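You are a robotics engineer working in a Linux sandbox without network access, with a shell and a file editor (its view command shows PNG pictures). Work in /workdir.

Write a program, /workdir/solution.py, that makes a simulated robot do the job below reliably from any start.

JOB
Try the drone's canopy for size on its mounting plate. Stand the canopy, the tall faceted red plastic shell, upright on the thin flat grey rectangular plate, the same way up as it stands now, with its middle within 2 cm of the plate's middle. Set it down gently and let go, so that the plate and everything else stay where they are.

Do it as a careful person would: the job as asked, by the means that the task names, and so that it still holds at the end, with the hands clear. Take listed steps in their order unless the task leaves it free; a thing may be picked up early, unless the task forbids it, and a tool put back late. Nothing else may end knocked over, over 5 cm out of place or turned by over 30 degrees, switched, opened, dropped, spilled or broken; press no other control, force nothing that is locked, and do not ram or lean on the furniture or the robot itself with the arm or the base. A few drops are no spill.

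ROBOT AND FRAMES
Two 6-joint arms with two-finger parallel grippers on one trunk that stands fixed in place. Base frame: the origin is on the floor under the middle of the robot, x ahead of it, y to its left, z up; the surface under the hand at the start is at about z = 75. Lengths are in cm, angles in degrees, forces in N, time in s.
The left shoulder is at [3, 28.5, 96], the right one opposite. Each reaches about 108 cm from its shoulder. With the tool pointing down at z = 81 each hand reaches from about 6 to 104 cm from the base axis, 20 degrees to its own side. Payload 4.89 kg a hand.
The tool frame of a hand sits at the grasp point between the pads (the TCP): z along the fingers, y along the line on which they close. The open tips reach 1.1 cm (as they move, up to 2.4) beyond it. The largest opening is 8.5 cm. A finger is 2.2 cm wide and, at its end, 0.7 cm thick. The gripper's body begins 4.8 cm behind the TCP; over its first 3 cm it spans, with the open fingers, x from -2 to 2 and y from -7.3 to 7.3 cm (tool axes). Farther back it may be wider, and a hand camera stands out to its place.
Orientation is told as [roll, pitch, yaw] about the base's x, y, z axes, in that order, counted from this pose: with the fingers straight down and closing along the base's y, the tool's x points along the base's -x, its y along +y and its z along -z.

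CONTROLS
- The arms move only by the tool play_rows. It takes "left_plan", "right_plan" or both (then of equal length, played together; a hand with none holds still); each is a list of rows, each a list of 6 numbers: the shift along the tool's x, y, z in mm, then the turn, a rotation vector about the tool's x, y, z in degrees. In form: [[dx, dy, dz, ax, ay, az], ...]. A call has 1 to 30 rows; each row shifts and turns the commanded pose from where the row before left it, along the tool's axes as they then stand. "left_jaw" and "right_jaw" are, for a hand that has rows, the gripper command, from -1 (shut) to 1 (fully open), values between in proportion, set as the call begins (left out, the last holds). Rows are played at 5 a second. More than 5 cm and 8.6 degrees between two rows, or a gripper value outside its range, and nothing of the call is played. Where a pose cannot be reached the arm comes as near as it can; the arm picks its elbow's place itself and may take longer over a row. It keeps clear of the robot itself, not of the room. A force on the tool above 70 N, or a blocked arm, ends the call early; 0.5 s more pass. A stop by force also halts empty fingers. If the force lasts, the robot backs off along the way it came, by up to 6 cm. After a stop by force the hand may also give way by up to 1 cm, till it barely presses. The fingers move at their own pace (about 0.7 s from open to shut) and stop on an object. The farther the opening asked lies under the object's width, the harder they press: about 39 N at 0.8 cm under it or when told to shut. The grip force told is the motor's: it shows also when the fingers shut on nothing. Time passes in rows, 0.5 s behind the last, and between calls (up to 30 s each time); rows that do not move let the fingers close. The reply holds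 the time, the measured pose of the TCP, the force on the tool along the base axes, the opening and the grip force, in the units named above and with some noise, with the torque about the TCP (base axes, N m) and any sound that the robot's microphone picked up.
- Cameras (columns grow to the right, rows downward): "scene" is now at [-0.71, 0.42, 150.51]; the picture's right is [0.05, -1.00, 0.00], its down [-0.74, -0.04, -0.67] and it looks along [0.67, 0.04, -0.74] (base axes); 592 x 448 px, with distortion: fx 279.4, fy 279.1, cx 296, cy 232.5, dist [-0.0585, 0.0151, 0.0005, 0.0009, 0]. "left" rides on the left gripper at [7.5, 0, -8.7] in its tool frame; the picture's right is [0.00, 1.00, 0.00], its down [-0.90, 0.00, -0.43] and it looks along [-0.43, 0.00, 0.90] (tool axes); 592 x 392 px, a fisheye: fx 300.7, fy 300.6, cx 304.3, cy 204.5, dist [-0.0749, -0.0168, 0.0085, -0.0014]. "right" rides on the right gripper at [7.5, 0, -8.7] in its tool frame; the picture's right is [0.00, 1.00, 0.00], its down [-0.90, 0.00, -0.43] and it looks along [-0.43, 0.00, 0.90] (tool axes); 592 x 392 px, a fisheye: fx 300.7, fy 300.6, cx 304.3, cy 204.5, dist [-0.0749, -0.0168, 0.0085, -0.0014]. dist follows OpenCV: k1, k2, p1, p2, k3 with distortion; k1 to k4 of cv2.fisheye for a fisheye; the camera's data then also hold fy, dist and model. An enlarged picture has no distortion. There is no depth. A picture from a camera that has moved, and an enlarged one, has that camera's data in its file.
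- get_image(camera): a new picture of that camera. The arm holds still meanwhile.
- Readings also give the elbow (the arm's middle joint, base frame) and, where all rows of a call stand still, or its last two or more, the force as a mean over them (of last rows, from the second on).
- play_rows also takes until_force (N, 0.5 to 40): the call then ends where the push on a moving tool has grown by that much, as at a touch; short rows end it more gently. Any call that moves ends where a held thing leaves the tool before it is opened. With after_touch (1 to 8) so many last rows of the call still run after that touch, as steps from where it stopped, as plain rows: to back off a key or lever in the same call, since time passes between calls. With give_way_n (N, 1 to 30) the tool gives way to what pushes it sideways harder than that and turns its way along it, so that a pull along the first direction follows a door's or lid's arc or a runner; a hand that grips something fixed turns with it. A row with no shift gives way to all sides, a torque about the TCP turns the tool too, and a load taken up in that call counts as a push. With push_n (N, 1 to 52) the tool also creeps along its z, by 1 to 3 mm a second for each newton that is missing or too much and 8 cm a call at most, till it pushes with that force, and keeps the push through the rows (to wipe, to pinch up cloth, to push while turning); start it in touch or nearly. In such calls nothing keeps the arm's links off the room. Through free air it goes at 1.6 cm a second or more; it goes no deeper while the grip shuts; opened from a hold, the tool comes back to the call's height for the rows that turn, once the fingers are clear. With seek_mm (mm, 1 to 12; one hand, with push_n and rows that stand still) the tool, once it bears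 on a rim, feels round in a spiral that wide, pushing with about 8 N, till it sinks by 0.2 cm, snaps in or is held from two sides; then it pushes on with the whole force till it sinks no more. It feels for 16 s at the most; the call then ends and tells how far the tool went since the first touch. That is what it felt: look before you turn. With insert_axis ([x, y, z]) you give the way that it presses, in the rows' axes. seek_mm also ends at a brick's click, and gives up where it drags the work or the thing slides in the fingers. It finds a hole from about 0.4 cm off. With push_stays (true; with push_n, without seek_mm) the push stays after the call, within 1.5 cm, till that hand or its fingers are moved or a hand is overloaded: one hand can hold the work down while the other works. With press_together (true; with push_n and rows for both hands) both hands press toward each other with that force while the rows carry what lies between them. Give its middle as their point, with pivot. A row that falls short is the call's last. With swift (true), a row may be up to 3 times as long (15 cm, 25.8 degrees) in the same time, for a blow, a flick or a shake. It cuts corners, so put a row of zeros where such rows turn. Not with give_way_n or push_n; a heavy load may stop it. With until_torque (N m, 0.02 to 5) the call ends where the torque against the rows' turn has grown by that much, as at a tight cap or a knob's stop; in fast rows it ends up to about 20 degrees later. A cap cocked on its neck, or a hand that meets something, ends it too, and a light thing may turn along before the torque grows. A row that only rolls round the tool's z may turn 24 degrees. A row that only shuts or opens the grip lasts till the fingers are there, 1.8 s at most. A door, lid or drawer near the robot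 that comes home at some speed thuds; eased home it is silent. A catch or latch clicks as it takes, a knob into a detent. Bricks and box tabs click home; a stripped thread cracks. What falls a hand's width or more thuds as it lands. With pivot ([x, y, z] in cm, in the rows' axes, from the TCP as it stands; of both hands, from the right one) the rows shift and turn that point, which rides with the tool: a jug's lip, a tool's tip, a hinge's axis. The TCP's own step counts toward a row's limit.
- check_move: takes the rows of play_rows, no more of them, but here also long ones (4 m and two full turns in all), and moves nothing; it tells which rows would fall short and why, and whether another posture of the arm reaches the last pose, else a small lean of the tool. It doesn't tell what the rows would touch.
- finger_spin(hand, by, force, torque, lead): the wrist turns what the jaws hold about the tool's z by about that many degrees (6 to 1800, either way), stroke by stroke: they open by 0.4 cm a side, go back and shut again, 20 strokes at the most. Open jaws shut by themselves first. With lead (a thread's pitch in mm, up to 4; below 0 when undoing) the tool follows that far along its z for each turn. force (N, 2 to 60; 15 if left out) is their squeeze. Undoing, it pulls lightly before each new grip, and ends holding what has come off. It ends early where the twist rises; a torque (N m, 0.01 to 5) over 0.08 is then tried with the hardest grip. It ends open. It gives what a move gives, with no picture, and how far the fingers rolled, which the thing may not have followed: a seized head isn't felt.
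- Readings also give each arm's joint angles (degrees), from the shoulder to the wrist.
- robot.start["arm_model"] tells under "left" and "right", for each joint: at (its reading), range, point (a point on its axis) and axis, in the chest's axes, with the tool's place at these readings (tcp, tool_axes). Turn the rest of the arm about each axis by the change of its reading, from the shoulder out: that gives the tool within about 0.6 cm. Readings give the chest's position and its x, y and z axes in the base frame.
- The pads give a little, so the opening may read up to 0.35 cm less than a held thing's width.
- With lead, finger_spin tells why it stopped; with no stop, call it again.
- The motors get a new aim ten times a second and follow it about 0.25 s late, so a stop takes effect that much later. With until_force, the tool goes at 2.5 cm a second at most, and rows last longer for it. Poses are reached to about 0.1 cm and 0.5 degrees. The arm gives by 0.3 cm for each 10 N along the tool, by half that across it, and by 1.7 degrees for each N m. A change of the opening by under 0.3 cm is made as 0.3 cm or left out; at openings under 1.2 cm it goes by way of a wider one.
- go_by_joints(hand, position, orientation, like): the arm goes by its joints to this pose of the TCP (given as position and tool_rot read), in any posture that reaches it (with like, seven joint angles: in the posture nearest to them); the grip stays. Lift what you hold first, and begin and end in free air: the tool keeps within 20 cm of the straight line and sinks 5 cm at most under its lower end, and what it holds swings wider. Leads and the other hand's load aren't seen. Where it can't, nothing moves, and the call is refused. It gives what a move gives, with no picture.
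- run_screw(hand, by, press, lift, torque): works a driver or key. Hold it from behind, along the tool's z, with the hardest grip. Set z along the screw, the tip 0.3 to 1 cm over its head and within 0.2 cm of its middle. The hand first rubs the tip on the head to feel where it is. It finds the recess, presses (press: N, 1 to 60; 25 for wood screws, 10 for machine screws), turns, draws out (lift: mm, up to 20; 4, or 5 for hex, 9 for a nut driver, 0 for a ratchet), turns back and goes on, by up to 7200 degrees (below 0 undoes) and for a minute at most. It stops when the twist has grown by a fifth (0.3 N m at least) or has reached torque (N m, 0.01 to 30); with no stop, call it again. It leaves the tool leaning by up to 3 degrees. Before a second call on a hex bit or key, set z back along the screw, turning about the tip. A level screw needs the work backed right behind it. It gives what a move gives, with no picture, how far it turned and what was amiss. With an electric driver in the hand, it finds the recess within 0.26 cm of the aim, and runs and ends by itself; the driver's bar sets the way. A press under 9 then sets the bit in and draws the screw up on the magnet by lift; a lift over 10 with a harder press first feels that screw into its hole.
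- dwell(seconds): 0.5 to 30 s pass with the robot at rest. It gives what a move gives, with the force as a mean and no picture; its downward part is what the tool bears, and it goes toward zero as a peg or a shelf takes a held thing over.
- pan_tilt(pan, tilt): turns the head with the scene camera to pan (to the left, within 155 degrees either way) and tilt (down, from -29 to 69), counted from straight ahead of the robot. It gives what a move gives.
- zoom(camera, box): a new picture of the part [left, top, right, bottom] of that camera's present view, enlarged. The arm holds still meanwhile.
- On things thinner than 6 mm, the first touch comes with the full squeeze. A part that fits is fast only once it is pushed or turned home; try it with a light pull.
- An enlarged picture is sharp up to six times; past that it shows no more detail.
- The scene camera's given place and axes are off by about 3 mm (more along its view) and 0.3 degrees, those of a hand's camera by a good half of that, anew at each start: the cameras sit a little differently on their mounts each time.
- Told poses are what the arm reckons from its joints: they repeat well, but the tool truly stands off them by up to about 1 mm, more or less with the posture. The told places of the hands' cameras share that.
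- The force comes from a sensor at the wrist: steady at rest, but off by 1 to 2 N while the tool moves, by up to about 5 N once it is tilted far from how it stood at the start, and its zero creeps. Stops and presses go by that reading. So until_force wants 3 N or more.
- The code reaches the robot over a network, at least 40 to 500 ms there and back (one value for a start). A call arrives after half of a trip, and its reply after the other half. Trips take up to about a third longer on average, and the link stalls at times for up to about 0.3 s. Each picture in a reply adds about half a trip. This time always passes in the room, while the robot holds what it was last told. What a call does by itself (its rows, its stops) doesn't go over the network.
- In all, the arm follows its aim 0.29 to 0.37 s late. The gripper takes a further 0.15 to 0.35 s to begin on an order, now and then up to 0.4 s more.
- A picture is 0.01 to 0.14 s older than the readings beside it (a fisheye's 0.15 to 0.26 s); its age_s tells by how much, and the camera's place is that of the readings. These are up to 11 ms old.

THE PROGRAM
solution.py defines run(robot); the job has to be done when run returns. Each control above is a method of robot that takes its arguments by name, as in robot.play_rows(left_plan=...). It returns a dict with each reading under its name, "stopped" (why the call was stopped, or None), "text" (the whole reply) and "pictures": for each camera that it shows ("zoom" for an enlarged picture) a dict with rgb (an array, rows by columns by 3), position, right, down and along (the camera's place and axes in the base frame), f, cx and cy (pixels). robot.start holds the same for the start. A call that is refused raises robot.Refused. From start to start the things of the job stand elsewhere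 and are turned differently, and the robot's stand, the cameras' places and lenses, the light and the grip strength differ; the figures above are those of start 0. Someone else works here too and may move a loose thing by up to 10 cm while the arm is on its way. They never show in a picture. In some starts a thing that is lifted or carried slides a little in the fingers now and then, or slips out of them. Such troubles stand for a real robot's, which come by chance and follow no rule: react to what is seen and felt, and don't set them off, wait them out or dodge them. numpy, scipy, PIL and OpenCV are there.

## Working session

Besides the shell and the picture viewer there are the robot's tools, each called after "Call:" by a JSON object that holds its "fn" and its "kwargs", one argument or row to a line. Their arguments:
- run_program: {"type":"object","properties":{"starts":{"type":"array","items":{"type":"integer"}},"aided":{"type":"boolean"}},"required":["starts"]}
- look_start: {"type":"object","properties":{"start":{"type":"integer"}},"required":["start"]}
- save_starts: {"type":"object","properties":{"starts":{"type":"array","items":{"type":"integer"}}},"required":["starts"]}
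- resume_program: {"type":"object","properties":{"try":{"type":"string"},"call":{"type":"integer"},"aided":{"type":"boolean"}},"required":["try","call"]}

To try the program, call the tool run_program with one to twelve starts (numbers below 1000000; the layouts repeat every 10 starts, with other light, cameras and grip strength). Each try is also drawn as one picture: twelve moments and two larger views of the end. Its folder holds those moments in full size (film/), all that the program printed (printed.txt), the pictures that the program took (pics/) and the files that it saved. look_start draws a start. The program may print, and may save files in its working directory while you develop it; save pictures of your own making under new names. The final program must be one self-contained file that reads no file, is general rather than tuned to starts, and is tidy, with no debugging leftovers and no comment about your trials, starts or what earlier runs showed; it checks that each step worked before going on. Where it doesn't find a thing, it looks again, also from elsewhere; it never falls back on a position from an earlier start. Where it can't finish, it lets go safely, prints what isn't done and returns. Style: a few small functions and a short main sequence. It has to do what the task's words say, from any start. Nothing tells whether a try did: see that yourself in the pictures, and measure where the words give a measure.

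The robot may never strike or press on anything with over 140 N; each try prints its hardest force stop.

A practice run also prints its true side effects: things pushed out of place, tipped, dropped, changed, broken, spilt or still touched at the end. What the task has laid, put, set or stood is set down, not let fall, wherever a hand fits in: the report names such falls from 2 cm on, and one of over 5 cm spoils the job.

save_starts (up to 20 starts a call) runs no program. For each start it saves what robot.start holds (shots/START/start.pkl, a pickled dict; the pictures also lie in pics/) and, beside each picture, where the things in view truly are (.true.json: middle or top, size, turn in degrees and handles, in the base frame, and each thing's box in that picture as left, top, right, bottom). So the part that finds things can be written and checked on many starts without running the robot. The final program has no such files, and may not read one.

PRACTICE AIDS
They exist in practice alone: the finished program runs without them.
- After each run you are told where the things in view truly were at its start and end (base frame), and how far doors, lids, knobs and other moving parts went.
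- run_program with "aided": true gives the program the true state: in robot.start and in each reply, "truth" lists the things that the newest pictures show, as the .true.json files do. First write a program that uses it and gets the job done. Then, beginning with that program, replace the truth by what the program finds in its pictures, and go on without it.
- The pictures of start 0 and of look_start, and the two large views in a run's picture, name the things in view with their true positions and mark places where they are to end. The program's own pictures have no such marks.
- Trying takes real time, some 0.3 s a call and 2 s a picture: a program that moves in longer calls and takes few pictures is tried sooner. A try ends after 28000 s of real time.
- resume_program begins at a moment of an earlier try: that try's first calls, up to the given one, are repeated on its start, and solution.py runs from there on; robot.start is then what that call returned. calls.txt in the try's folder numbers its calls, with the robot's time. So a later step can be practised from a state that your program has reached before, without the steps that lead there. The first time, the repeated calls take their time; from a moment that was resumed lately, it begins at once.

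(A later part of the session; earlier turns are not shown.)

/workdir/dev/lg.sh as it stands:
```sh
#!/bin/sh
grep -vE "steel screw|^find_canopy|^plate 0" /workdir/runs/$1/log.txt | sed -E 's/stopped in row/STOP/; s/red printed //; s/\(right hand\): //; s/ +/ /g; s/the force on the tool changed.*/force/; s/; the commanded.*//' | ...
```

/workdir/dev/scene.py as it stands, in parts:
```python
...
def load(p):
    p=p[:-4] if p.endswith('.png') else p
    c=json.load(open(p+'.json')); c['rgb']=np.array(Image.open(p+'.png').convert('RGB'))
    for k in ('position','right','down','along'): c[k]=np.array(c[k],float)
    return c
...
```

Call:
{"fn": "run_program", "kwargs": {
  "starts": [110,111,112,113,114,115,116,117]
}}

```text
start 110: the program ran to its end; ended at 184 s after 70 calls; force stops 0; side effects: none; picture: runs/017_start110/film.png
truly, at the start (base frame, cm): red printed canopy middle [96.2, -8.4, 79.7], turned -90.0 degrees; grey mounting plate middle [87.9, -10.2, 75.6], turned -142.0 degrees; red propeller nut middle [63.6, 32.0, 94.7], turned -90.0 degrees; motor bell middle [63.6, 32.0, 92.5], turned to 0.0 degrees (shut 0.0, open 360.0); red battery lead middle [71.7, 16.3, 78.5]; black battery lead middle [71.5, 16.7, 78.3]; black power lead middle [72.7, 24.8, 78.1]; red power lead middle [73.2, 24.4, 78.1]; long-nose pliers middle [64.5, 29.4, 75.9], turned -85.0 degrees; flight battery's amber socket middle [71.2, 21.0, 76.6], turned -28.0 degrees; quadcopter middle [80.0, 16.4, 83.9], turned -90.0 degrees; quadcopter's amber plug middle [71.8, 22.2, 76.7], turned -28.0 degrees; pliers handle middle [66.2, 31.0, 75.9], turned to -0.0 degrees (shut 0.0, open 35.0); red propeller nut middle [63.6, -2.0, 94.7], turned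 -90.0 degrees; motor bell middle [63.6, -2.0, 92.5], turned to 0.0 degrees (shut 0.0, open 360.0); flight battery middle [77.4, 14.2, 81.4], turned -90.0 degrees
truly, at the end (base frame, cm): red printed canopy middle [86.8, -10.2, 80.4], turned -82.0 degrees; grey mounting plate middle [87.9, -10.2, 75.6], turned -142.0 degrees; red propeller nut middle [63.6, 32.0, 94.7], turned -90.0 degrees; motor bell middle [63.6, 32.0, 92.5], turned to 0.0 degrees (shut 0.0, open 360.0); red propeller nut middle [96.4, -2.0, 94.7], turned -90.0 degrees; motor bell middle [96.4, -2.0, 92.5], turned to 0.0 degrees (shut 0.0, open 360.0); tail light button middle [92.5, -18.4, 78.7], slid to -0.0 (shut 0.0, open 0.2); blue painter's tape middle [94.6, -21.0, 80.0], turned -98.0 degrees; red battery lead middle [71.7, 16.3, 78.5]; black battery lead middle [71.5, 16.7, 78.3]; black power lead middle [72.7, 24.8, 78.1]; red power lead middle [73.2, 24.4, 78.1]; red tail light middle [91.5, -15.2, 77.4], turned -100.0 degrees; long-nose pliers middle [64.5, 29.4, 75.9], turned -85.0 degrees; flight battery's amber socket middle [71.2, 21.0, 76.6], turned -28.0 degrees; quadcopter middle [80.0, 16.4, 83.9], turned -90.0 degrees
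truly, parts that move: motor bell turns from 0 (shut) to 360 (open) degrees: 0 at the start, 0 to 0 on the way, 0 at the end; pliers handle turns from 0 (shut) to 35 (open) degrees: -0 at the start, -0 to -0 on the way, -0 at the end; motor bell turns from 0 (shut) to 360 (open) degrees: 0 at the start, 0 to 0 on the way, 0 at the end; motor bell turns from 0 (shut) to 360 (open) degrees: 0 at the start, 0 to 0 on the way, 0 at the end; tail light button slides from 0 (shut) to 2 (open) mm: -0 at the start, -0 to -0 on the way, -0 at the end; motor bell turns from 0 (shut) to 360 (open) degrees: 0 at the start, 0 to 0 on the way, 0 at the end
Done: the canopy stands on the plate.

start 111: the program ran to its end; ended at 156 s after 70 calls; force stops 0; side effects: none; picture: runs/017_start111/film.png
truly, at the start (base frame, cm): red printed canopy middle [101.2, -3.4, 79.7], turned -90.0 degrees; grey mounting plate middle [92.9, -5.2, 75.6], turned -142.0 degrees; red propeller nut middle [68.6, 37.0, 94.7], turned -90.0 degrees; motor bell middle [68.6, 37.0, 92.5], turned to 0.0 degrees (shut 0.0, open 360.0); soldering station power button middle [80.7, -46.2, 81.4], slid to -0.0 (shut 0.0, open 0.2); iron cord middle [65.0, -31.3, 75.4]; temperature dial middle [79.8, -45.4, 77.6], turned to -60.0 degrees (shut -60.0, open 60.0); quadcopter middle [85.0, 21.4, 83.9], turned -90.0 degrees; soldering station middle [86.6, -43.0, 79.4], turned -90.0 degrees; black power lead middle [77.7, 29.8, 78.1]; red power lead middle [78.2, 29.4, 78.1]; long-nose pliers middle [69.5, 34.4, 75.9], turned -85.0 degrees; pliers handle middle [71.2, 36.0, 75.9], turned to -0.0 degrees (shut 0.0, open 35.0); red battery lead middle [76.7, 21.3, 78.5]; black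 battery lead middle [76.5, 21.7, 78.3]; quadcopter's amber plug middle [76.8, 27.2, 76.7], turned -28.0 degrees
truly, at the end (base frame, cm): red printed canopy middle [91.8, -5.4, 80.4], turned -81.0 degrees; grey mounting plate middle [92.9, -5.2, 75.6], turned -142.0 degrees; red propeller nut middle [68.6, 37.0, 94.7], turned -90.0 degrees; motor bell middle [68.6, 37.0, 92.5], turned to 0.0 degrees (shut 0.0, open 360.0); red propeller nut middle [101.4, 3.0, 94.7], turned -90.0 degrees; motor bell middle [101.4, 3.0, 92.5], turned to 0.0 degrees (shut 0.0, open 360.0); tail light button middle [97.5, -13.4, 78.7], slid to -0.0 (shut 0.0, open 0.2); blue painter's tape middle [99.6, -16.0, 80.0], turned -98.0 degrees; red tail light middle [96.5, -10.2, 77.4], turned -100.0 degrees; soldering iron middle [82.0, -8.8, 76.3], turned -136.0 degrees; long steel screw middle [89.6, -2.0, 75.7], turned -50.0 degrees; long steel screw middle [90.1, -1.1, 75.7], turned -47.0 degrees; long steel screw middle [90.1, -0.4, 75.7], turned -44.0 degrees; long steel screw middle [90.3, 0.3, 75.7], turned -45.0 degrees; red propeller nut middle [68.6, 3.0, 94.7], turned -90.0 degrees; screwdriver bit middle [81.2, -3.1, 75.7], turned 85.0 degrees
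truly, parts that move: motor bell turns from 0 (shut) to 360 (open) degrees: 0 at the start, 0 to 0 on the way, 0 at the end; soldering station power button slides from 0 (shut) to 2 (open) mm: -0 at the start, -0 to -0 on the way, -0 at the end; temperature dial turns from -60 (shut) to 60 (open) degrees: -60 at the start, -60 to -60 on the way, -60 at the end; pliers handle turns from 0 (shut) to 35 (open) degrees: -0 at the start, -0 to -0 on the way, -0 at the end; motor bell turns from 0 (shut) to 360 (open) degrees: 0 at the start, 0 to 0 on the way, 0 at the end; motor bell turns from 0 (shut) to 360 (open) degrees: 0 at the start, 0 to 0 on the way, 0 at the end; tail light button slides from 0 (shut) to 2 (open) mm: -0 at the start, -0 to -0 on the way, -0 at the end; motor bell turns from 0 (shut) to 360 (open) degrees: 0 at the start, 0 to 0 on the way, 0 at the end
Done: the canopy stands on the plate.

start 112: the program ran to its end; ended at 150 s after 70 calls; force stops 0; side effects: none; picture: runs/017_start112/film.png
truly, at the start (base frame, cm): red printed canopy middle [96.2, -3.4, 79.7], turned -90.0 degrees; grey mounting plate middle [87.9, -5.2, 75.6], turned -142.0 degrees; red propeller nut middle [63.6, 37.0, 94.7], turned -90.0 degrees; motor bell middle [63.6, 37.0, 92.5], turned to 0.0 degrees (shut 0.0, open 360.0); quadcopter middle [80.0, 21.4, 83.9], turned -90.0 degrees; black power lead middle [72.7, 29.8, 78.1]; red power lead middle [73.2, 29.4, 78.1]; red battery lead middle [71.7, 21.3, 78.5]; black battery lead middle [71.5, 21.7, 78.3]; quadcopter's amber plug middle [71.8, 27.2, 76.7], turned -28.0 degrees; flight battery's amber socket middle [71.2, 26.0, 76.6], turned -28.0 degrees; pliers handle middle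 [66.2, 36.0, 75.9], turned to -0.0 degrees (shut 0.0, open 35.0); long-nose pliers middle [64.5, 34.4, 75.9], turned -85.0 degrees; flight battery middle [77.4, 19.2, 81.4], turned -90.0 degrees; blue spudger middle [70.2, 40.7, 75.7], turned -106.0 degrees; white towel middle [77.2, 19.5, 75.4], its own corners [[69.0, 65.0, 75.3], [47.4, -16.0, 75.3], [85.2, -26.1, 75.3], [107.1, 54.9, 75.3]], 98% lying open
truly, at the end (base frame, cm): red printed canopy middle [86.8, -5.3, 80.4], turned -81.0 degrees; grey mounting plate middle [87.9, -5.2, 75.6], turned -142.0 degrees; red propeller nut middle [63.6, 37.0, 94.7], turned -90.0 degrees; motor bell middle [63.6, 37.0, 92.5], turned to -0.0 degrees (shut 0.0, open 360.0); red propeller nut middle [96.4, 3.0, 94.7], turned -90.0 degrees; quadcopter middle [80.0, 21.4, 83.9], turned -90.0 degrees; motor bell middle [96.4, 3.0, 92.5], turned to -0.0 degrees (shut 0.0, open 360.0); black power lead middle [72.7, 29.8, 78.1]; red power lead middle [73.2, 29.4, 78.1]; red battery lead middle [71.7, 21.3, 78.5]; black battery lead middle [71.5, 21.7, 78.3]; quadcopter's amber plug middle [71.8, 27.2, 76.7], turned -28.0 degrees; flight battery's amber socket middle [71.2, 26.0, 76.6], turned -28.0 degrees; pliers handle middle [66.2, 36.0, 75.9], turned to -0.0 degrees (shut 0.0, open 35.0); tail light button middle [92.5, -13.4, 78.7], slid to -0.0 (shut 0.0, open 0.2); long-nose pliers middle [64.5, 34.4, 75.9], turned -85.0 degrees
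truly, parts that move: motor bell turns from 0 (shut) to 360 (open) degrees: 0 at the start, 0 to 0 on the way, -0 at the end; pliers handle turns from 0 (shut) to 35 (open) degrees: -0 at the start, -0 to -0 on the way, -0 at the end; motor bell turns from 0 (shut) to 360 (open) degrees: 0 at the start, 0 to 0 on the way, -0 at the end; motor bell turns from 0 (shut) to 360 (open) degrees: 0 at the start, 0 to 0 on the way, -0 at the end; tail light button slides from 0 (shut) to 2 (open) mm: -0 at the start, -0 to -0 on the way, -0 at the end; motor bell turns from 0 (shut) to 360 (open) degrees: -0 at the start, -0 to -0 on the way, -0 at the end
Done: the canopy stands on the plate.

start 113: the program ran to its end; ended at 151 s after 70 calls; force stops 0; side effects: none; picture: runs/017_start113/film.png
truly, at the start (base frame, cm): red printed canopy middle [96.2, -8.4, 79.7], turned -90.0 degrees; grey mounting plate middle [87.9, -10.2, 75.6], turned -142.0 degrees; red propeller nut middle [63.6, -2.0, 94.7], turned -90.0 degrees; motor bell middle [63.6, -2.0, 92.5], turned to 0.0 degrees (shut 0.0, open 360.0); red propeller nut middle [63.6, 32.0, 94.7], turned -90.0 degrees; iron cord middle [60.0, -36.3, 75.4]; motor bell middle [63.6, 32.0, 92.5], turned to 0.0 degrees (shut 0.0, open 360.0); four-wire signal lead middle [65.7, -11.9, 75.8], turned -90.0 degrees; tied jumper wire bundle middle [69.7, -15.6, 75.8], turned -90.0 degrees; five-wire signal lead middle [60.7, -5.6, 75.7], turned -90.0 degrees; spare radio receiver middle [62.0, 0.6, 76.3], turned -63.0 degrees; soldering iron middle [77.0, -13.8, 76.3], turned -136.0 degrees; red battery lead middle [71.7, 16.3, 78.5]; black battery lead middle [71.5, 16.7, 78.3]; quadcopter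 middle [80.0, 16.4, 83.9], turned -90.0 degrees; flight battery's amber socket middle [71.2, 21.0, 76.6], turned -28.0 degrees
truly, at the end (base frame, cm): red printed canopy middle [86.7, -10.2, 80.4], turned -81.0 degrees; grey mounting plate middle [87.9, -10.2, 75.6], turned -142.0 degrees; red propeller nut middle [96.4, -2.0, 94.7], turned -90.0 degrees; red propeller nut middle [63.6, -2.0, 94.7], turned -90.0 degrees; motor bell middle [96.4, -2.0, 92.5], turned to 0.0 degrees (shut 0.0, open 360.0); motor bell middle [63.6, -2.0, 92.5], turned to 0.0 degrees (shut 0.0, open 360.0); tail light button middle [92.5, -18.4, 78.7], slid to -0.0 (shut 0.0, open 0.2); blue painter's tape middle [94.6, -21.0, 80.0], turned -98.0 degrees; red tail light middle [91.5, -15.2, 77.4], turned -100.0 degrees; red propeller nut middle [63.6, 32.0, 94.7], turned -90.0 degrees; motor bell middle [63.6, 32.0, 92.5], turned to 0.0 degrees (shut 0.0, open 360.0); soldering iron middle [77.0, -13.8, 76.3], turned -136.0 degrees; long steel screw middle [84.6, -7.0, 75.7], turned -50.0 degrees; long steel screw middle [85.1, -6.1, 75.7], turned -47.0 degrees; long steel screw middle [85.1, -5.4, 75.7], turned -44.0 degrees; long steel screw middle [85.3, -4.7, 75.7], turned -45.0 degrees
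truly, parts that move: motor bell turns from 0 (shut) to 360 (open) degrees: 0 at the start, 0 to 0 on the way, 0 at the end; motor bell turns from 0 (shut) to 360 (open) degrees: 0 at the start, 0 to 0 on the way, 0 at the end; motor bell turns from 0 (shut) to 360 (open) degrees: 0 at the start, 0 to 0 on the way, 0 at the end; tail light button slides from 0 (shut) to 2 (open) mm: -0 at the start, -0 to -0 on the way, -0 at the end; soldering station power button slides from 0 (shut) to 2 (open) mm: -0 at the start, -0 to -0 on the way, -0 at the end; 9 mm box's right catch turns from 0 (shut) to 80 (open) degrees: -0 at the start, -0 to -0 on the way, -0 at the end; motor bell turns from 0 (shut) to 360 (open) degrees: 0 at the start, 0 to 0 on the way, 0 at the end; temperature dial turns from -60 (shut) to 60 (open) degrees: -60 at the start, -60 to -60 on the way, -60 at the end
Done: the canopy stands on the plate.

start 114: the program ran to its end; ended at 152 s after 70 calls; force stops 0; side effects: none; picture: runs/017_start114/film.png
truly, at the start (base frame, cm): red printed canopy middle [101.2, -3.4, 79.7], turned -90.0 degrees; grey mounting plate middle [92.9, -5.2, 75.6], turned -142.0 degrees; red propeller nut middle [68.6, 3.0, 94.7], turned -90.0 degrees; motor bell middle [68.6, 3.0, 92.5], turned to 0.0 degrees (shut 0.0, open 360.0); iron cord middle [65.0, -31.3, 75.4]; motor bell middle [68.6, 37.0, 92.5], turned to 0.0 degrees (shut 0.0, open 360.0); soldering station power button middle [80.7, -46.2, 81.4], slid to -0.0 (shut 0.0, open 0.2); spare radio receiver middle [67.0, 5.6, 76.3], turned -63.0 degrees; tied jumper wire bundle middle [74.7, -10.6, 75.8], turned -90.0 degrees; temperature dial middle [79.8, -45.4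, 77.6], turned to -60.0 degrees (shut -60.0, open 60.0); soldering station middle [86.6, -43.0, 79.4], turned -90.0 degrees; four-wire signal lead middle [70.7, -6.9, 75.8], turned -90.0 degrees; soldering iron middle [82.0, -8.8, 76.3], turned -136.0 degrees; red battery lead middle [76.7, 21.3, 78.5]; black battery lead middle [76.5, 21.7, 78.3]; iron stand middle [68.0, -52.0, 77.3], turned 0.0 degrees
truly, at the end (base frame, cm): red printed canopy middle [91.6, -5.5, 80.4], turned -81.0 degrees; grey mounting plate middle [92.9, -5.2, 75.6], turned -142.0 degrees; red propeller nut middle [101.4, 3.0, 94.7], turned -90.0 degrees; motor bell middle [101.4, 3.0, 92.5], turned to 0.0 degrees (shut 0.0, open 360.0); tail light button middle [97.5, -13.4, 78.7], slid to -0.0 (shut 0.0, open 0.2); blue painter's tape middle [99.6, -16.0, 80.0], turned -98.0 degrees; red tail light middle [96.5, -10.2, 77.4], turned -100.0 degrees; red propeller nut middle [68.6, 3.0, 94.7], turned -90.0 degrees; soldering iron middle [82.0, -8.8, 76.3], turned -136.0 degrees; motor bell middle [68.6, 3.0, 92.5], turned to 0.0 degrees (shut 0.0, open 360.0); long steel screw middle [89.6, -2.0, 75.7], turned -50.0 degrees; long steel screw middle [90.1, -1.1, 75.7], turned -47.0 degrees; long steel screw middle [90.1, -0.4, 75.7], turned -44.0 degrees; long steel screw middle [90.3, 0.3, 75.7], turned -45.0 degrees; screwdriver bit middle [81.2, -3.1, 75.7], turned 85.0 degrees; long steel screw middle [90.4, 1.0, 75.7], turned -44.0 degrees
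truly, parts that move: motor bell turns from 0 (shut) to 360 (open) degrees: 0 at the start, 0 to 0 on the way, 0 at the end; motor bell turns from 0 (shut) to 360 (open) degrees: 0 at the start, 0 to 0 on the way, 0 at the end; soldering station power button slides from 0 (shut) to 2 (open) mm: -0 at the start, -0 to -0 on the way, -0 at the end; temperature dial turns from -60 (shut) to 60 (open) degrees: -60 at the start, -60 to -60 on the way, -60 at the end; motor bell turns from 0 (shut) to 360 (open) degrees: 0 at the start, 0 to 0 on the way, 0 at the end; tail light button slides from 0 (shut) to 2 (open) mm: -0 at the start, -0 to -0 on the way, -0 at the end; 9 mm box's right catch turns from 0 (shut) to 80 (open) degrees: -0 at the start, -0 to -0 on the way, -0 at the end; motor bell turns from 0 (shut) to 360 (open) degrees: 0 at the start, 0 to 0 on the way, 0 at the end
Done: the canopy stands on the plate.

start 115: the program ran to its end; ended at 182 s after 75 calls; force stops 0; side effects: none; picture: runs/017_start115/film.png
truly, at the start (base frame, cm): red printed canopy middle [96.2, -3.4, 79.7], turned -90.0 degrees; grey mounting plate middle [87.9, -5.2, 75.6], turned -142.0 degrees; red propeller nut middle [63.6, 3.0, 94.7], turned -90.0 degrees; motor bell middle [63.6, 3.0, 92.5], turned to 0.0 degrees (shut 0.0, open 360.0); red propeller nut middle [63.6, 37.0, 94.7], turned -90.0 degrees; motor bell middle [63.6, 37.0, 92.5], turned to 0.0 degrees (shut 0.0, open 360.0); quadcopter middle [80.0, 21.4, 83.9], turned -90.0 degrees; soldering station power button middle [75.7, -46.2, 81.4], slid to -0.0 (shut 0.0, open 0.2); red battery lead middle [71.7, 21.3, 78.5]; black battery lead middle [71.5, 21.7, 78.3]; iron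 cord middle [60.0, -31.3, 75.4]; flight battery middle [77.4, 19.2, 81.4], turned -90.0 degrees; spare radio receiver middle [62.0, 5.6, 76.3], turned -63.0 degrees; flight battery's amber socket middle [71.2, 26.0, 76.6], turned -28.0 degrees; temperature dial middle [74.8, -45.4, 77.6], turned to -60.0 degrees (shut -60.0, open 60.0); black power lead middle [72.7, 29.8, 78.1]
truly, at the end (base frame, cm): red printed canopy middle [86.6, -5.3, 80.4], turned -81.0 degrees; grey mounting plate middle [87.9, -5.2, 75.6], turned -142.0 degrees; red propeller nut middle [96.4, 3.0, 94.7], turned -90.0 degrees; motor bell middle [96.4, 3.0, 92.5], turned to -0.0 degrees (shut 0.0, open 360.0); red propeller nut middle [63.6, 3.0, 94.7], turned -90.0 degrees; motor bell middle [63.6, 3.0, 92.5], turned to -0.0 degrees (shut 0.0, open 360.0); red propeller nut middle [63.6, 37.0, 94.7], turned -90.0 degrees; tail light button middle [92.5, -13.4, 78.7], slid to -0.0 (shut 0.0, open 0.2); blue painter's tape middle [94.6, -16.0, 80.0], turned -98.0 degrees; motor bell middle [63.6, 37.0, 92.5], turned to -0.0 degrees (shut 0.0, open 360.0); red tail light middle [91.5, -10.2, 77.4], turned -100.0 degrees; soldering iron middle [77.0, -8.8, 76.3], turned -136.0 degrees; long steel screw middle [84.6, -2.0, 75.7], turned -50.0 degrees; long steel screw middle [85.1, -1.1, 75.7], turned -47.0 degrees; long steel screw middle [85.1, -0.4, 75.7], turned -44.0 degrees; quadcopter middle [80.0, 21.4, 83.9], turned -90.0 degrees
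truly, parts that move: motor bell turns from 0 (shut) to 360 (open) degrees: 0 at the start, 0 to 0 on the way, -0 at the end; motor bell turns from 0 (shut) to 360 (open) degrees: 0 at the start, 0 to 0 on the way, -0 at the end; soldering station power button slides from 0 (shut) to 2 (open) mm: -0 at the start, -0 to -0 on the way, -0 at the end; temperature dial turns from -60 (shut) to 60 (open) degrees: -60 at the start, -60 to -60 on the way, -60 at the end; motor bell turns from 0 (shut) to 360 (open) degrees: 0 at the start, 0 to 0 on the way, -0 at the end; tail light button slides from 0 (shut) to 2 (open) mm: -0 at the start, -0 to -0 on the way, -0 at the end; motor bell turns from 0 (shut) to 360 (open) degrees: 0 at the start, 0 to 0 on the way, -0 at the end
Done: the canopy stands on the plate.

start 116: the program ran to its end; ended at 266 s after 115 calls; force stops 0; side effects: tail light was pushed out of place; picture: runs/017_start116/film.png
truly, at the start (base frame, cm): red printed canopy middle [96.2, -8.4, 79.7], turned -90.0 degrees; grey mounting plate middle [87.9, -10.2, 75.6], turned -142.0 degrees; red propeller nut middle [63.6, 32.0, 94.7], turned -90.0 degrees; motor bell middle [63.6, 32.0, 92.5], turned to 0.0 degrees (shut 0.0, open 360.0); red propeller nut middle [63.6, -2.0, 94.7], turned -90.0 degrees; motor bell middle [63.6, -2.0, 92.5], turned to 0.0 degrees (shut 0.0, open 360.0); soldering station power button middle [75.7, -51.2, 81.4], slid to -0.0 (shut 0.0, open 0.2); iron cord middle [60.0, -36.3, 75.4]; soldering station middle [81.6, -48.0, 79.4], turned -90.0 degrees; temperature dial middle [74.8, -50.4, 77.6], turned to -60.0 degrees (shut -60.0, open 60.0); spare radio receiver middle [62.0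, 0.6, 76.3], turned -63.0 degrees; quadcopter middle [80.0, 16.4, 83.9], turned -90.0 degrees; red battery lead middle [71.7, 16.3, 78.5]; tied jumper wire bundle middle [69.7, -15.6, 75.8], turned -90.0 degrees; black battery lead middle [71.5, 16.7, 78.3]; soldering iron middle [77.0, -13.8, 76.3], turned -136.0 degrees
truly, at the end (base frame, cm): red printed canopy middle [87.0, -10.3, 80.4], turned -90.0 degrees; grey mounting plate middle [87.9, -10.3, 75.6], turned -146.0 degrees; red propeller nut middle [96.4, -2.0, 94.7], turned -90.0 degrees; motor bell middle [96.4, -2.0, 92.5], turned to 0.0 degrees (shut 0.0, open 360.0); red propeller nut middle [63.6, 32.0, 94.7], turned -90.0 degrees; blue painter's tape middle [93.6, -24.7, 80.0], turned 87.0 degrees; red tail light middle [91.2, -15.3, 77.2], turned -111.0 degrees; motor bell middle [63.6, 32.0, 92.5], turned to 0.0 degrees (shut 0.0, open 360.0); red propeller nut middle [63.6, -2.0, 94.7], turned -90.0 degrees; soldering iron middle [77.0, -13.8, 76.3], turned -136.0 degrees; motor bell middle [63.6, -2.0, 92.5], turned to 0.0 degrees (shut 0.0, open 360.0); long steel screw middle [84.6, -7.0, 75.7], turned -50.0 degrees; long steel screw middle [85.1, -6.1, 75.7], turned -47.0 degrees; long steel screw middle [85.1, -5.4, 75.7], turned -44.0 degrees; long steel screw middle [85.3, -4.7, 75.7], turned -45.0 degrees; screwdriver bit middle [76.2, -8.1, 75.7], turned 85.0 degrees
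truly, parts that move: motor bell turns from 0 (shut) to 360 (open) degrees: 0 at the start, 0 to 0 on the way, 0 at the end; motor bell turns from 0 (shut) to 360 (open) degrees: 0 at the start, 0 to 0 on the way, 0 at the end; soldering station power button slides from 0 (shut) to 2 (open) mm: -0 at the start, -0 to -0 on the way, -0 at the end; temperature dial turns from -60 (shut) to 60 (open) degrees: -60 at the start, -60 to -60 on the way, -60 at the end; motor bell turns from 0 (shut) to 360 (open) degrees: 0 at the start, 0 to 0 on the way, 0 at the end; tail light button slides from 0 (shut) to 2 (open) mm: -0 at the start, -0 to -0 on the way, -0 at the end; 9 mm box's right catch turns from 0 (shut) to 80 (open) degrees: -0 at the start, -0 to -0 on the way, -0 at the end; motor bell turns from 0 (shut) to 360 (open) degrees: 0 at the start, 0 to 0 on the way, 0 at the end
Looking again: stopped in row 1 (right hand): the force on the tool changed by as much as was asked; the commanded pose now lies on the row's line, as far along as the tool got.
Done: the canopy stands on the plate.

start 117: the program ran to its end; ended at 159 s after 72 calls; force stops 0; side effects: none; picture: runs/017_start117/film.png
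truly, at the start (base frame, cm): red printed canopy middle [101.2, -3.4, 79.7], turned -90.0 degrees; grey mounting plate middle [92.9, -5.2, 75.6], turned -142.0 degrees; red propeller nut middle [68.6, 3.0, 94.7], turned -90.0 degrees; motor bell middle [68.6, 3.0, 92.5], turned to 0.0 degrees (shut 0.0, open 360.0); red propeller nut middle [68.6, 37.0, 94.7], turned -90.0 degrees; motor bell middle [68.6, 37.0, 92.5], turned to 0.0 degrees (shut 0.0, open 360.0); quadcopter middle [85.0, 21.4, 83.9], turned -90.0 degrees; soldering station power button middle [80.7, -46.2, 81.4], slid to -0.0 (shut 0.0, open 0.2); red battery lead middle [76.7, 21.3, 78.5]; black battery lead middle [76.5, 21.7, 78.3]; spare radio receiver middle [67.0, 5.6, 76.3], turned -63.0 degrees; iron cord middle [65.0, -31.3, 75.4]; flight battery middle [82.4, 19.2, 81.4], turned -90.0 degrees; temperature dial middle [79.8, -45.4, 77.6], turned to -60.0 degrees (shut -60.0, open 60.0); flight battery's amber socket middle [76.2, 26.0, 76.6], turned -28.0 degrees; quadcopter's amber plug middle [76.8, 27.2, 76.7], turned -28.0 degrees
truly, at the end (base frame, cm): red printed canopy middle [91.7, -5.2, 80.4], turned -81.0 degrees; grey mounting plate middle [92.8, -5.2, 75.6], turned -142.0 degrees; red propeller nut middle [68.6, 3.0, 94.7], turned -90.0 degrees; red propeller nut middle [101.4, 3.0, 94.7], turned -90.0 degrees; motor bell middle [68.6, 3.0, 92.5], turned to 0.0 degrees (shut 0.0, open 360.0); motor bell middle [101.4, 3.0, 92.5], turned to 0.0 degrees (shut 0.0, open 360.0); red propeller nut middle [68.6, 37.0, 94.7], turned -90.0 degrees; tail light button middle [97.5, -13.4, 78.7], slid to -0.0 (shut 0.0, open 0.2); blue painter's tape middle [99.6, -16.0, 80.0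], turned -98.0 degrees; motor bell middle [68.6, 37.0, 92.5], turned to 0.0 degrees (shut 0.0, open 360.0); red tail light middle [96.5, -10.2, 77.4], turned -100.0 degrees; soldering iron middle [82.0, -8.8, 76.3], turned -136.0 degrees; long steel screw middle [89.6, -2.0, 75.7], turned -50.0 degrees; quadcopter middle [85.0, 21.4, 83.9], turned -90.0 degrees; long steel screw middle [90.1, -1.1, 75.7], turned -47.0 degrees; long steel screw middle [90.1, -0.4, 75.7], turned -44.0 degrees
truly, parts that move: motor bell turns from 0 (shut) to 360 (open) degrees: 0 at the start, 0 to 0 on the way, 0 at the end; motor bell turns from 0 (shut) to 360 (open) degrees: 0 at the start, 0 to 0 on the way, 0 at the end; soldering station power button slides from 0 (shut) to 2 (open) mm: -0 at the start, -0 to -0 on the way, -0 at the end; temperature dial turns from -60 (shut) to 60 (open) degrees: -60 at the start, -60 to -60 on the way, -60 at the end; motor bell turns from 0 (shut) to 360 (open) degrees: 0 at the start, 0 to 0 on the way, 0 at the end; tail light button slides from 0 (shut) to 2 (open) mm: -0 at the start, -0 to -0 on the way, -0 at the end; motor bell turns from 0 (shut) to 360 (open) degrees: 0 at the start, 0 to 0 on the way, 0 at the end
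Done: the canopy stands on the plate.
```

```bash
cd /workdir; dev/lg.sh 017_start116 1,100
```

```text
stands_on [ 7.86 -3.41 -0.55] 8.56 0.52
glimpse 0.98 [ 88.91 -10.65 75.55]
grip (0, 0, 0) 0.04 1.01
 24 t 75.40 [92.5, -12.49, 85.24] F [-3.0, 1.9, -0.1] gap 6.40 0.20 
track 0.98 [96.26 -8.34 75. ] [ 0.5 -0.1 45.2] 0.06
 26 t 80.10 [97.55, -7.4, 79.74] F [-3.2, 1.2, -1.0] gap 6.40 0.10 
track 0.97 [96.28 -8.34 75. ] [ 0.5 -0.1 45.4] 0.09
 28 t 83.00 [97.55, -7.4, 79.76] F [-3.6, 1.6, -1.1] gap 4.72 39.40 
track 0.94 [96.26 -8.35 74.97] [ 0.3 0.2 45.4] 0.08
glimpse 0.94 [ 89.05 -10.57 75.55]
route 44.24 (1, 3.5, 10, 4, 0) [(0.5, 1.03)] off [-0.97 -0.19] 55.14
 32 t 89.00 [97.53, -7.39, 81.26] F [-3.3, 1.8, -1.6] gap 4.72 38.80 
track 0.95 [96.28 -8.33 76.51] [ 0.4 -0.2 45.1] 0.07
 34 t 92.40 [95.03, -4.33, 81.62] F [-2.7, 1.2, -0.7] gap 4.08 15.20 
track 0.61 [93.51 -4.65 77.07] [ 6. 0.7 46.4] 0.70
route 44.06 (1, 3.5, 10, 4, 0) [(0.5, 1.18)] off [-0.97 -0.19] 55.14
 36 t 97.90 [96.09, -5.87, 81.72] F [-1.8, 0.8, 2.1] gap 4.08 36.60 STOP 7 force
track 0.89 [94.93 -6. 76.21] [ 0.2 4.8 43.2] 1.68
route 39.00 (1, 4.0, 0, 4, 0) [(0.5, 1.62)] off [-0.97 -0.19] 55.14
 38 t 104.10 [97.09, -8.41, 81.82] F [-3.2, 2.0, -1.0] gap 4.08 36.30 
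track 0.93 [96.14 -8.39 75.65] [-2.9 8.9 44.7] 1.92
route 51.01 (1, 4.0, 0, 4, 0) [(0.5, 0.55)] off [-0.97 -0.19] 55.14
 40 t 109.40 [96.66, -9.13, 82.83] F [-3.2, 2.1, -0.7] gap 4.08 35.90 STOP 4 force
track 0.94 [96.06 -8.44 76.61] [-1.2 3.4 45.1] 0.34
 42 t 111.00 [96.79, -9.26, 82.87] F [-3.6, 2.3, -1.5] gap 4.08 35.10 STOP 1 force
track 0.92 [96.26 -8.37 76.77] [-1.1 1.9 45. ] 0.17
PRINT Looking again: STOP 1 force
 44 t 114.20 [96.75, -9.19, 81.86] F [-3.6, 2.5, -1.2] gap 4.08 35.80 STOP 11 force
 45 t 116.60 [96.75, -9.2, 81.87] F [-3.3, 2.7, -0.8] gap 6.40 0.00 
 46 t 121.00 [91.98, -15.74, 85.8] F [-3.4, 2.8, -1.1] gap 6.45 0.10 
stands_on [ 7.99 -2.37 -0.63] 8.34 0.57
glimpse 0.98 [ 88.89 -10.77 75.55]
grip (0, 0, 0) 0.73 2.17
 69 t 188.00 [92.47, -12.23, 85.17] F [-3.0, 1.9, -0.4] gap 6.40 0.10 
track 0.99 [95.88 -7.78 74.92] [ 0.5 0.3 50.4] 0.10
 71 t 192.70 [97.09, -6.71, 79.68] F [-3.2, 2.0, -0.4] gap 6.40 0.10 
track 0.95 [95.9 -7.84 74.92] [ 0.5 0.3 50.3] 0.13
 73 t 195.40 [97.1, -6.72, 79.7] F [-3.1, 1.9, -0.4] gap 4.72 39.20 
track 0.98 [95.86 -7.83 75. ] [ 0.4 0. 50.2] 0.15
glimpse 0.97 [ 89.18 -10.7 75.55]
route 30.31 (1, 1.0, 0, 4, 0) [(0.99, 1.54)] off [-0.8 -0.05] 45.09
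 77 t 200.40 [96.98, -6.73, 81.17] F [-3.1, 1.6, -1.3] gap 4.72 38.80 
track 0.94 [95.79 -7.78 76.47] [ 0.5 -0.5 50.7] 0.11
 79 t 202.60 [95.27, -6.13, 81.26] F [-2.4, 1.2, -1.2] gap 4.72 39.00 
track 0.86 [93.8 -7.49 76.74] [-0.1 4.6 49.3] 0.07
 81 t 204.80 [93.67, -6.56, 81.23] F [-2.4, 1.4, -1.0] gap 4.72 38.70 
track 0.96 [92.18 -7.87 76.68] [ 0.2 4.2 48.9] 0.03
 83 t 206.80 [92.23, -6.97, 81.22] F [-2.4, 1.4, -1.3] gap 4.72 38.50 
track 0.84 [90.74 -8.27 76.62] [-0. 4.1 47.6] 0.06
 85 t 209.00 [90.64, -7.49, 81.28] F [-2.4, 1.8, -1.0] gap 4.72 38.80 
track 0.83 [89.06 -8.78 76.7 ] [ 0.3 4.5 46.5] 0.11
glimpse 0.97 [ 89.18 -10.7 75.55]
 89 t 210.90 [90.62, -7.41, 81.3] F [-3.0, 1.5, -1.1] gap 4.72 38.50 
track 0.86 [89.14 -8.62 76.64] [-0.2 3.6 46.4] 0.15
 91 t 212.90 [89.17, -7.86, 81.25] F [-2.6, 1.6, -1.4] gap 4.72 38.30 
track 0.82 [87.54 -9.2 76.68] [ 0.4 5. 46.7] 0.23
 93 t 215.20 [87.88, -9.16, 81.31] F [-2.4, 1.9, -2.0] gap 4.72 38.50 
track 0.79 [ 86.61 -10.15 76.54] [-0.5 -0.3 44.4] 0.12
 95 t 217.20 [88.39, -9.26, 80.83] F [-3.5, 1.7, -0.8] gap 4.72 38.10 
 96 t 219.20 [88.39, -9.26, 80.33] F [-2.9, 1.4, 0.6] gap 4.72 38.60 STOP 7 force
track 0.81 [ 87.08 -10.34 75.6 ] [-0.3 0.1 45.5] 0.07
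stands_on [-0.74 0.29 0.05] 0.79 0.30
 98 t 222.00 [88.39, -9.26, 80.33] F [-2.4, 1.6, -0.9] gap 6.48 0.10 
 99 t 224.00 [88.39, -9.26, 80.33] F [-2.9, 1.6, -1.1] gap 6.48 0.00 
 100 t 228.50 [83.23, -14.32, 85.65] F [-3.1, 2.0, -1.2] gap 6.48 0.10 
stands_on [-0.78 0.4 0.07] 0.88 0.61
PRINT Done: the canopy stands on the plate.
cpu 76.25
```

View /workdir/runs/017_start116/film.png

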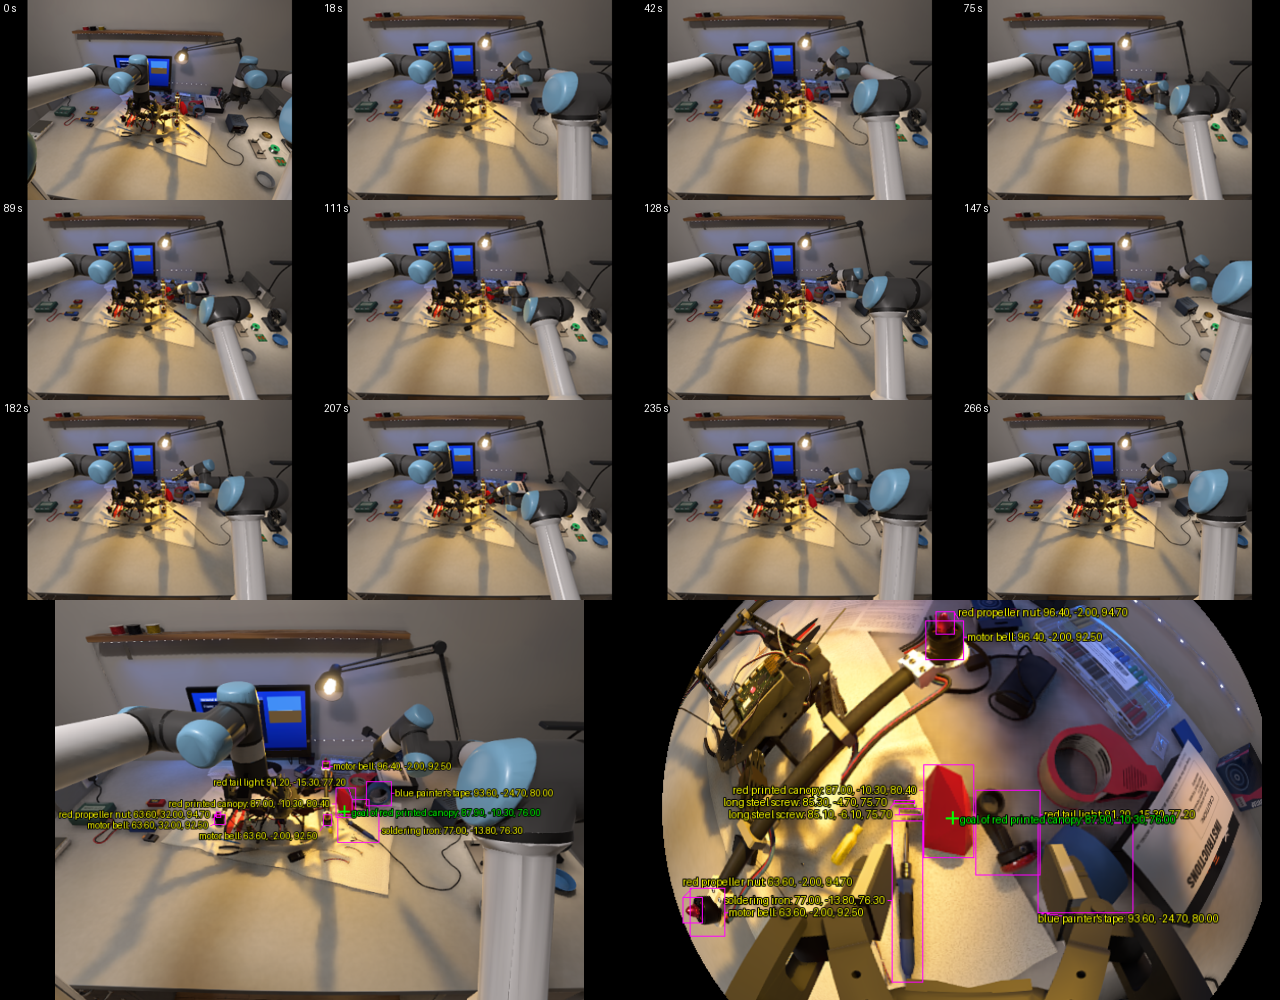

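```bash
cd /workdir; ls runs/017_start116/pics/*_right.png | sed -n 8,22p | xargs -n1 basename | tr '\n' ' '; sed -n 30,47p runs/017_start116/calls.txt | cut -c1-160; cat dev/mont.py
```

```text
024_right.png 031_right.png 033_right.png 036_right.png 041_right.png 043_right.png 046_right.png 049_right.png 051_right.png 054_right.png 066_right.png 069_right.png 071_right.png 074_right.png 076_right.png 30 83.5 s get_image
31 83.7 s zoom
32 89.0 s play_rows
33 89.1 s get_image
34 92.4 s play_rows
35 92.5 s get_image
36 97.9 s play_rows
37 98.0 s get_image
38 104.1 s play_rows
39 104.3 s get_image
40 109.4 s play_rows
41 109.5 s get_image
42 111.0 s play_rows
43 111.1 s get_image
44 114.2 s play_rows
45 116.6 s play_rows
46 121.0 s play_rows
47 127.2 s play_rows
import sys
from PIL import Image, ImageDraw
out,cols=sys.argv[1],int(sys.argv[2]); fs=sys.argv[3:]
ims=[Image.open(f).convert('RGB') for f in fs]
w=max(i.width for i in ims); h=max(i.height for i in ims)
W=Image.new('RGB',(w*cols,h*((len(ims)+cols-1)//cols)))
for k,i in enumerate(ims):
    ImageDraw.Draw(i).text((3,3),'/'.join(fs[k].split('/')[-3:]),fill=(0,255,255)); W.paste(i,(w*(k%cols),h*(k//cols)))
W.save(out)
```

```bash
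cd /workdir; P=runs/017_start116/pics; python dev/mont.py /tmp/m.png 3 $P/036_right.png $P/041_right.png $P/043_right.png $P/046_right.png $P/049_right.png $P/051_right.png; for n in 041 043 046; do python -c "
import json;d=json.load(open('$P/${n}_right.json'));print({k:d[k] for k in d if k in('age_s','position','t')})"; done
```

```text
{'position': [95.87, -9.28, 92.61], 'age_s': 0.163}
{'position': [95.27, -6.95, 92.97], 'age_s': 0.177}
{'position': [95.94, -8.15, 93.1], 'age_s': 0.185}
```

View /tmp/m.png

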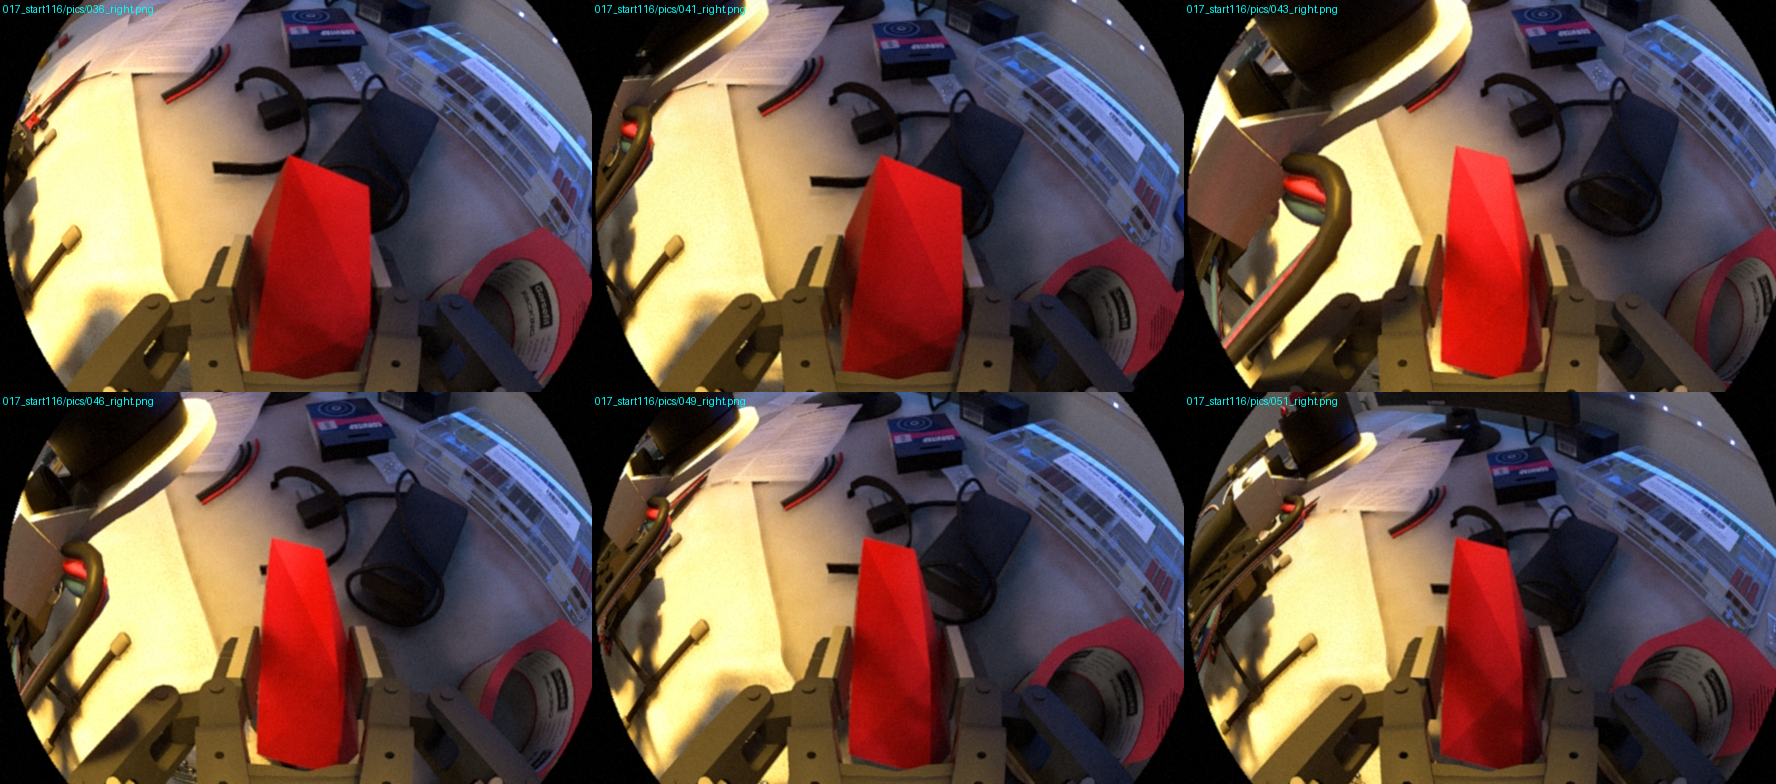

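```bash
cd /workdir
for r in runs/01[1-7]_start*; do g=$(grep -E "^ +[0-9]+ t " $r/log.txt 2>/dev/null | awk '{for(i=1;i<=NF;i++) if($i=="gap") {g=$(i+1); f=$(i+2); if (f>5) printf "%.1f\n", g}}' | uniq | tr '\n' ' '); echo "$r: $g"; done; python - <<'E'
import json
d=json.load(open('/workdir/runs/014_start8/pics/'+sorted(__import__('os').listdir('/workdir/runs/014_start8/pics'))[60].split('.')[0]+'.json'));print(d.keys())
E
ls runs/014_start8/ runs/014_start8/pics | sed -n 1,14p | tr '\n' ' '
```

```text
runs/011_start10: 4.7 
runs/011_start11: 4.6 4.7 4.6 
runs/011_start12: 4.7 
runs/011_start13: 4.7 
runs/012_start11: 4.6 
runs/012_start12: 4.7 
runs/012_start13: 4.7 4.1 4.7 4.5 4.7 
runs/012_start8: 4.7 
runs/013_start11: 4.6 
runs/013_start13: 4.7 
runs/013_start8: 4.7 4.6 4.7 4.6 4.7 
runs/014_start12: 4.6 
runs/014_start13: 4.7 4.6 
runs/014_start7: 4.7 
runs/014_start8: 4.6 4.5 4.3 
runs/015_start100: 4.6 
runs/015_start101: 4.6 
runs/015_start102: 4.6 
runs/015_start103: 4.7 
runs/015_start104: 4.7 4.5 4.7 
runs/015_start105: 4.6 4.2 4.1 
runs/015_start106: 4.6 4.5 
runs/015_start107: 4.6 
runs/015_start108: 4.7 
runs/015_start109: 4.6 
runs/016_start0: 4.6 
runs/016_start10: 4.6 
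runs/016_start12: 4.7 4.5 4.6 4.3 4.6 4.4 
runs/016_start15: 4.6 
runs/016_start2: 4.6 
runs/016_start5: 4.6 
runs/017_start110: 4.7 
runs/017_start111: 4.7 
runs/017_start112: 4.7 
runs/017_start113: 4.7 
runs/017_start114: 4.7 
runs/017_start115: 4.7 4.6 3.8 
runs/017_start116: 4.7 4.1 4.7 
runs/017_start117: 4.6 4.0 3.9 
dict_keys(['position', 'right', 'down', 'along', 'f', 'cx', 'cy', 'fy', 'dist', 'model', 'age_s'])
runs/014_start8/: calls.txt film film.png log.txt pics printed.txt solution.py  runs/014_start8/pics: 000_left.json 000_left.png 000_right.json 000_right.png 
```

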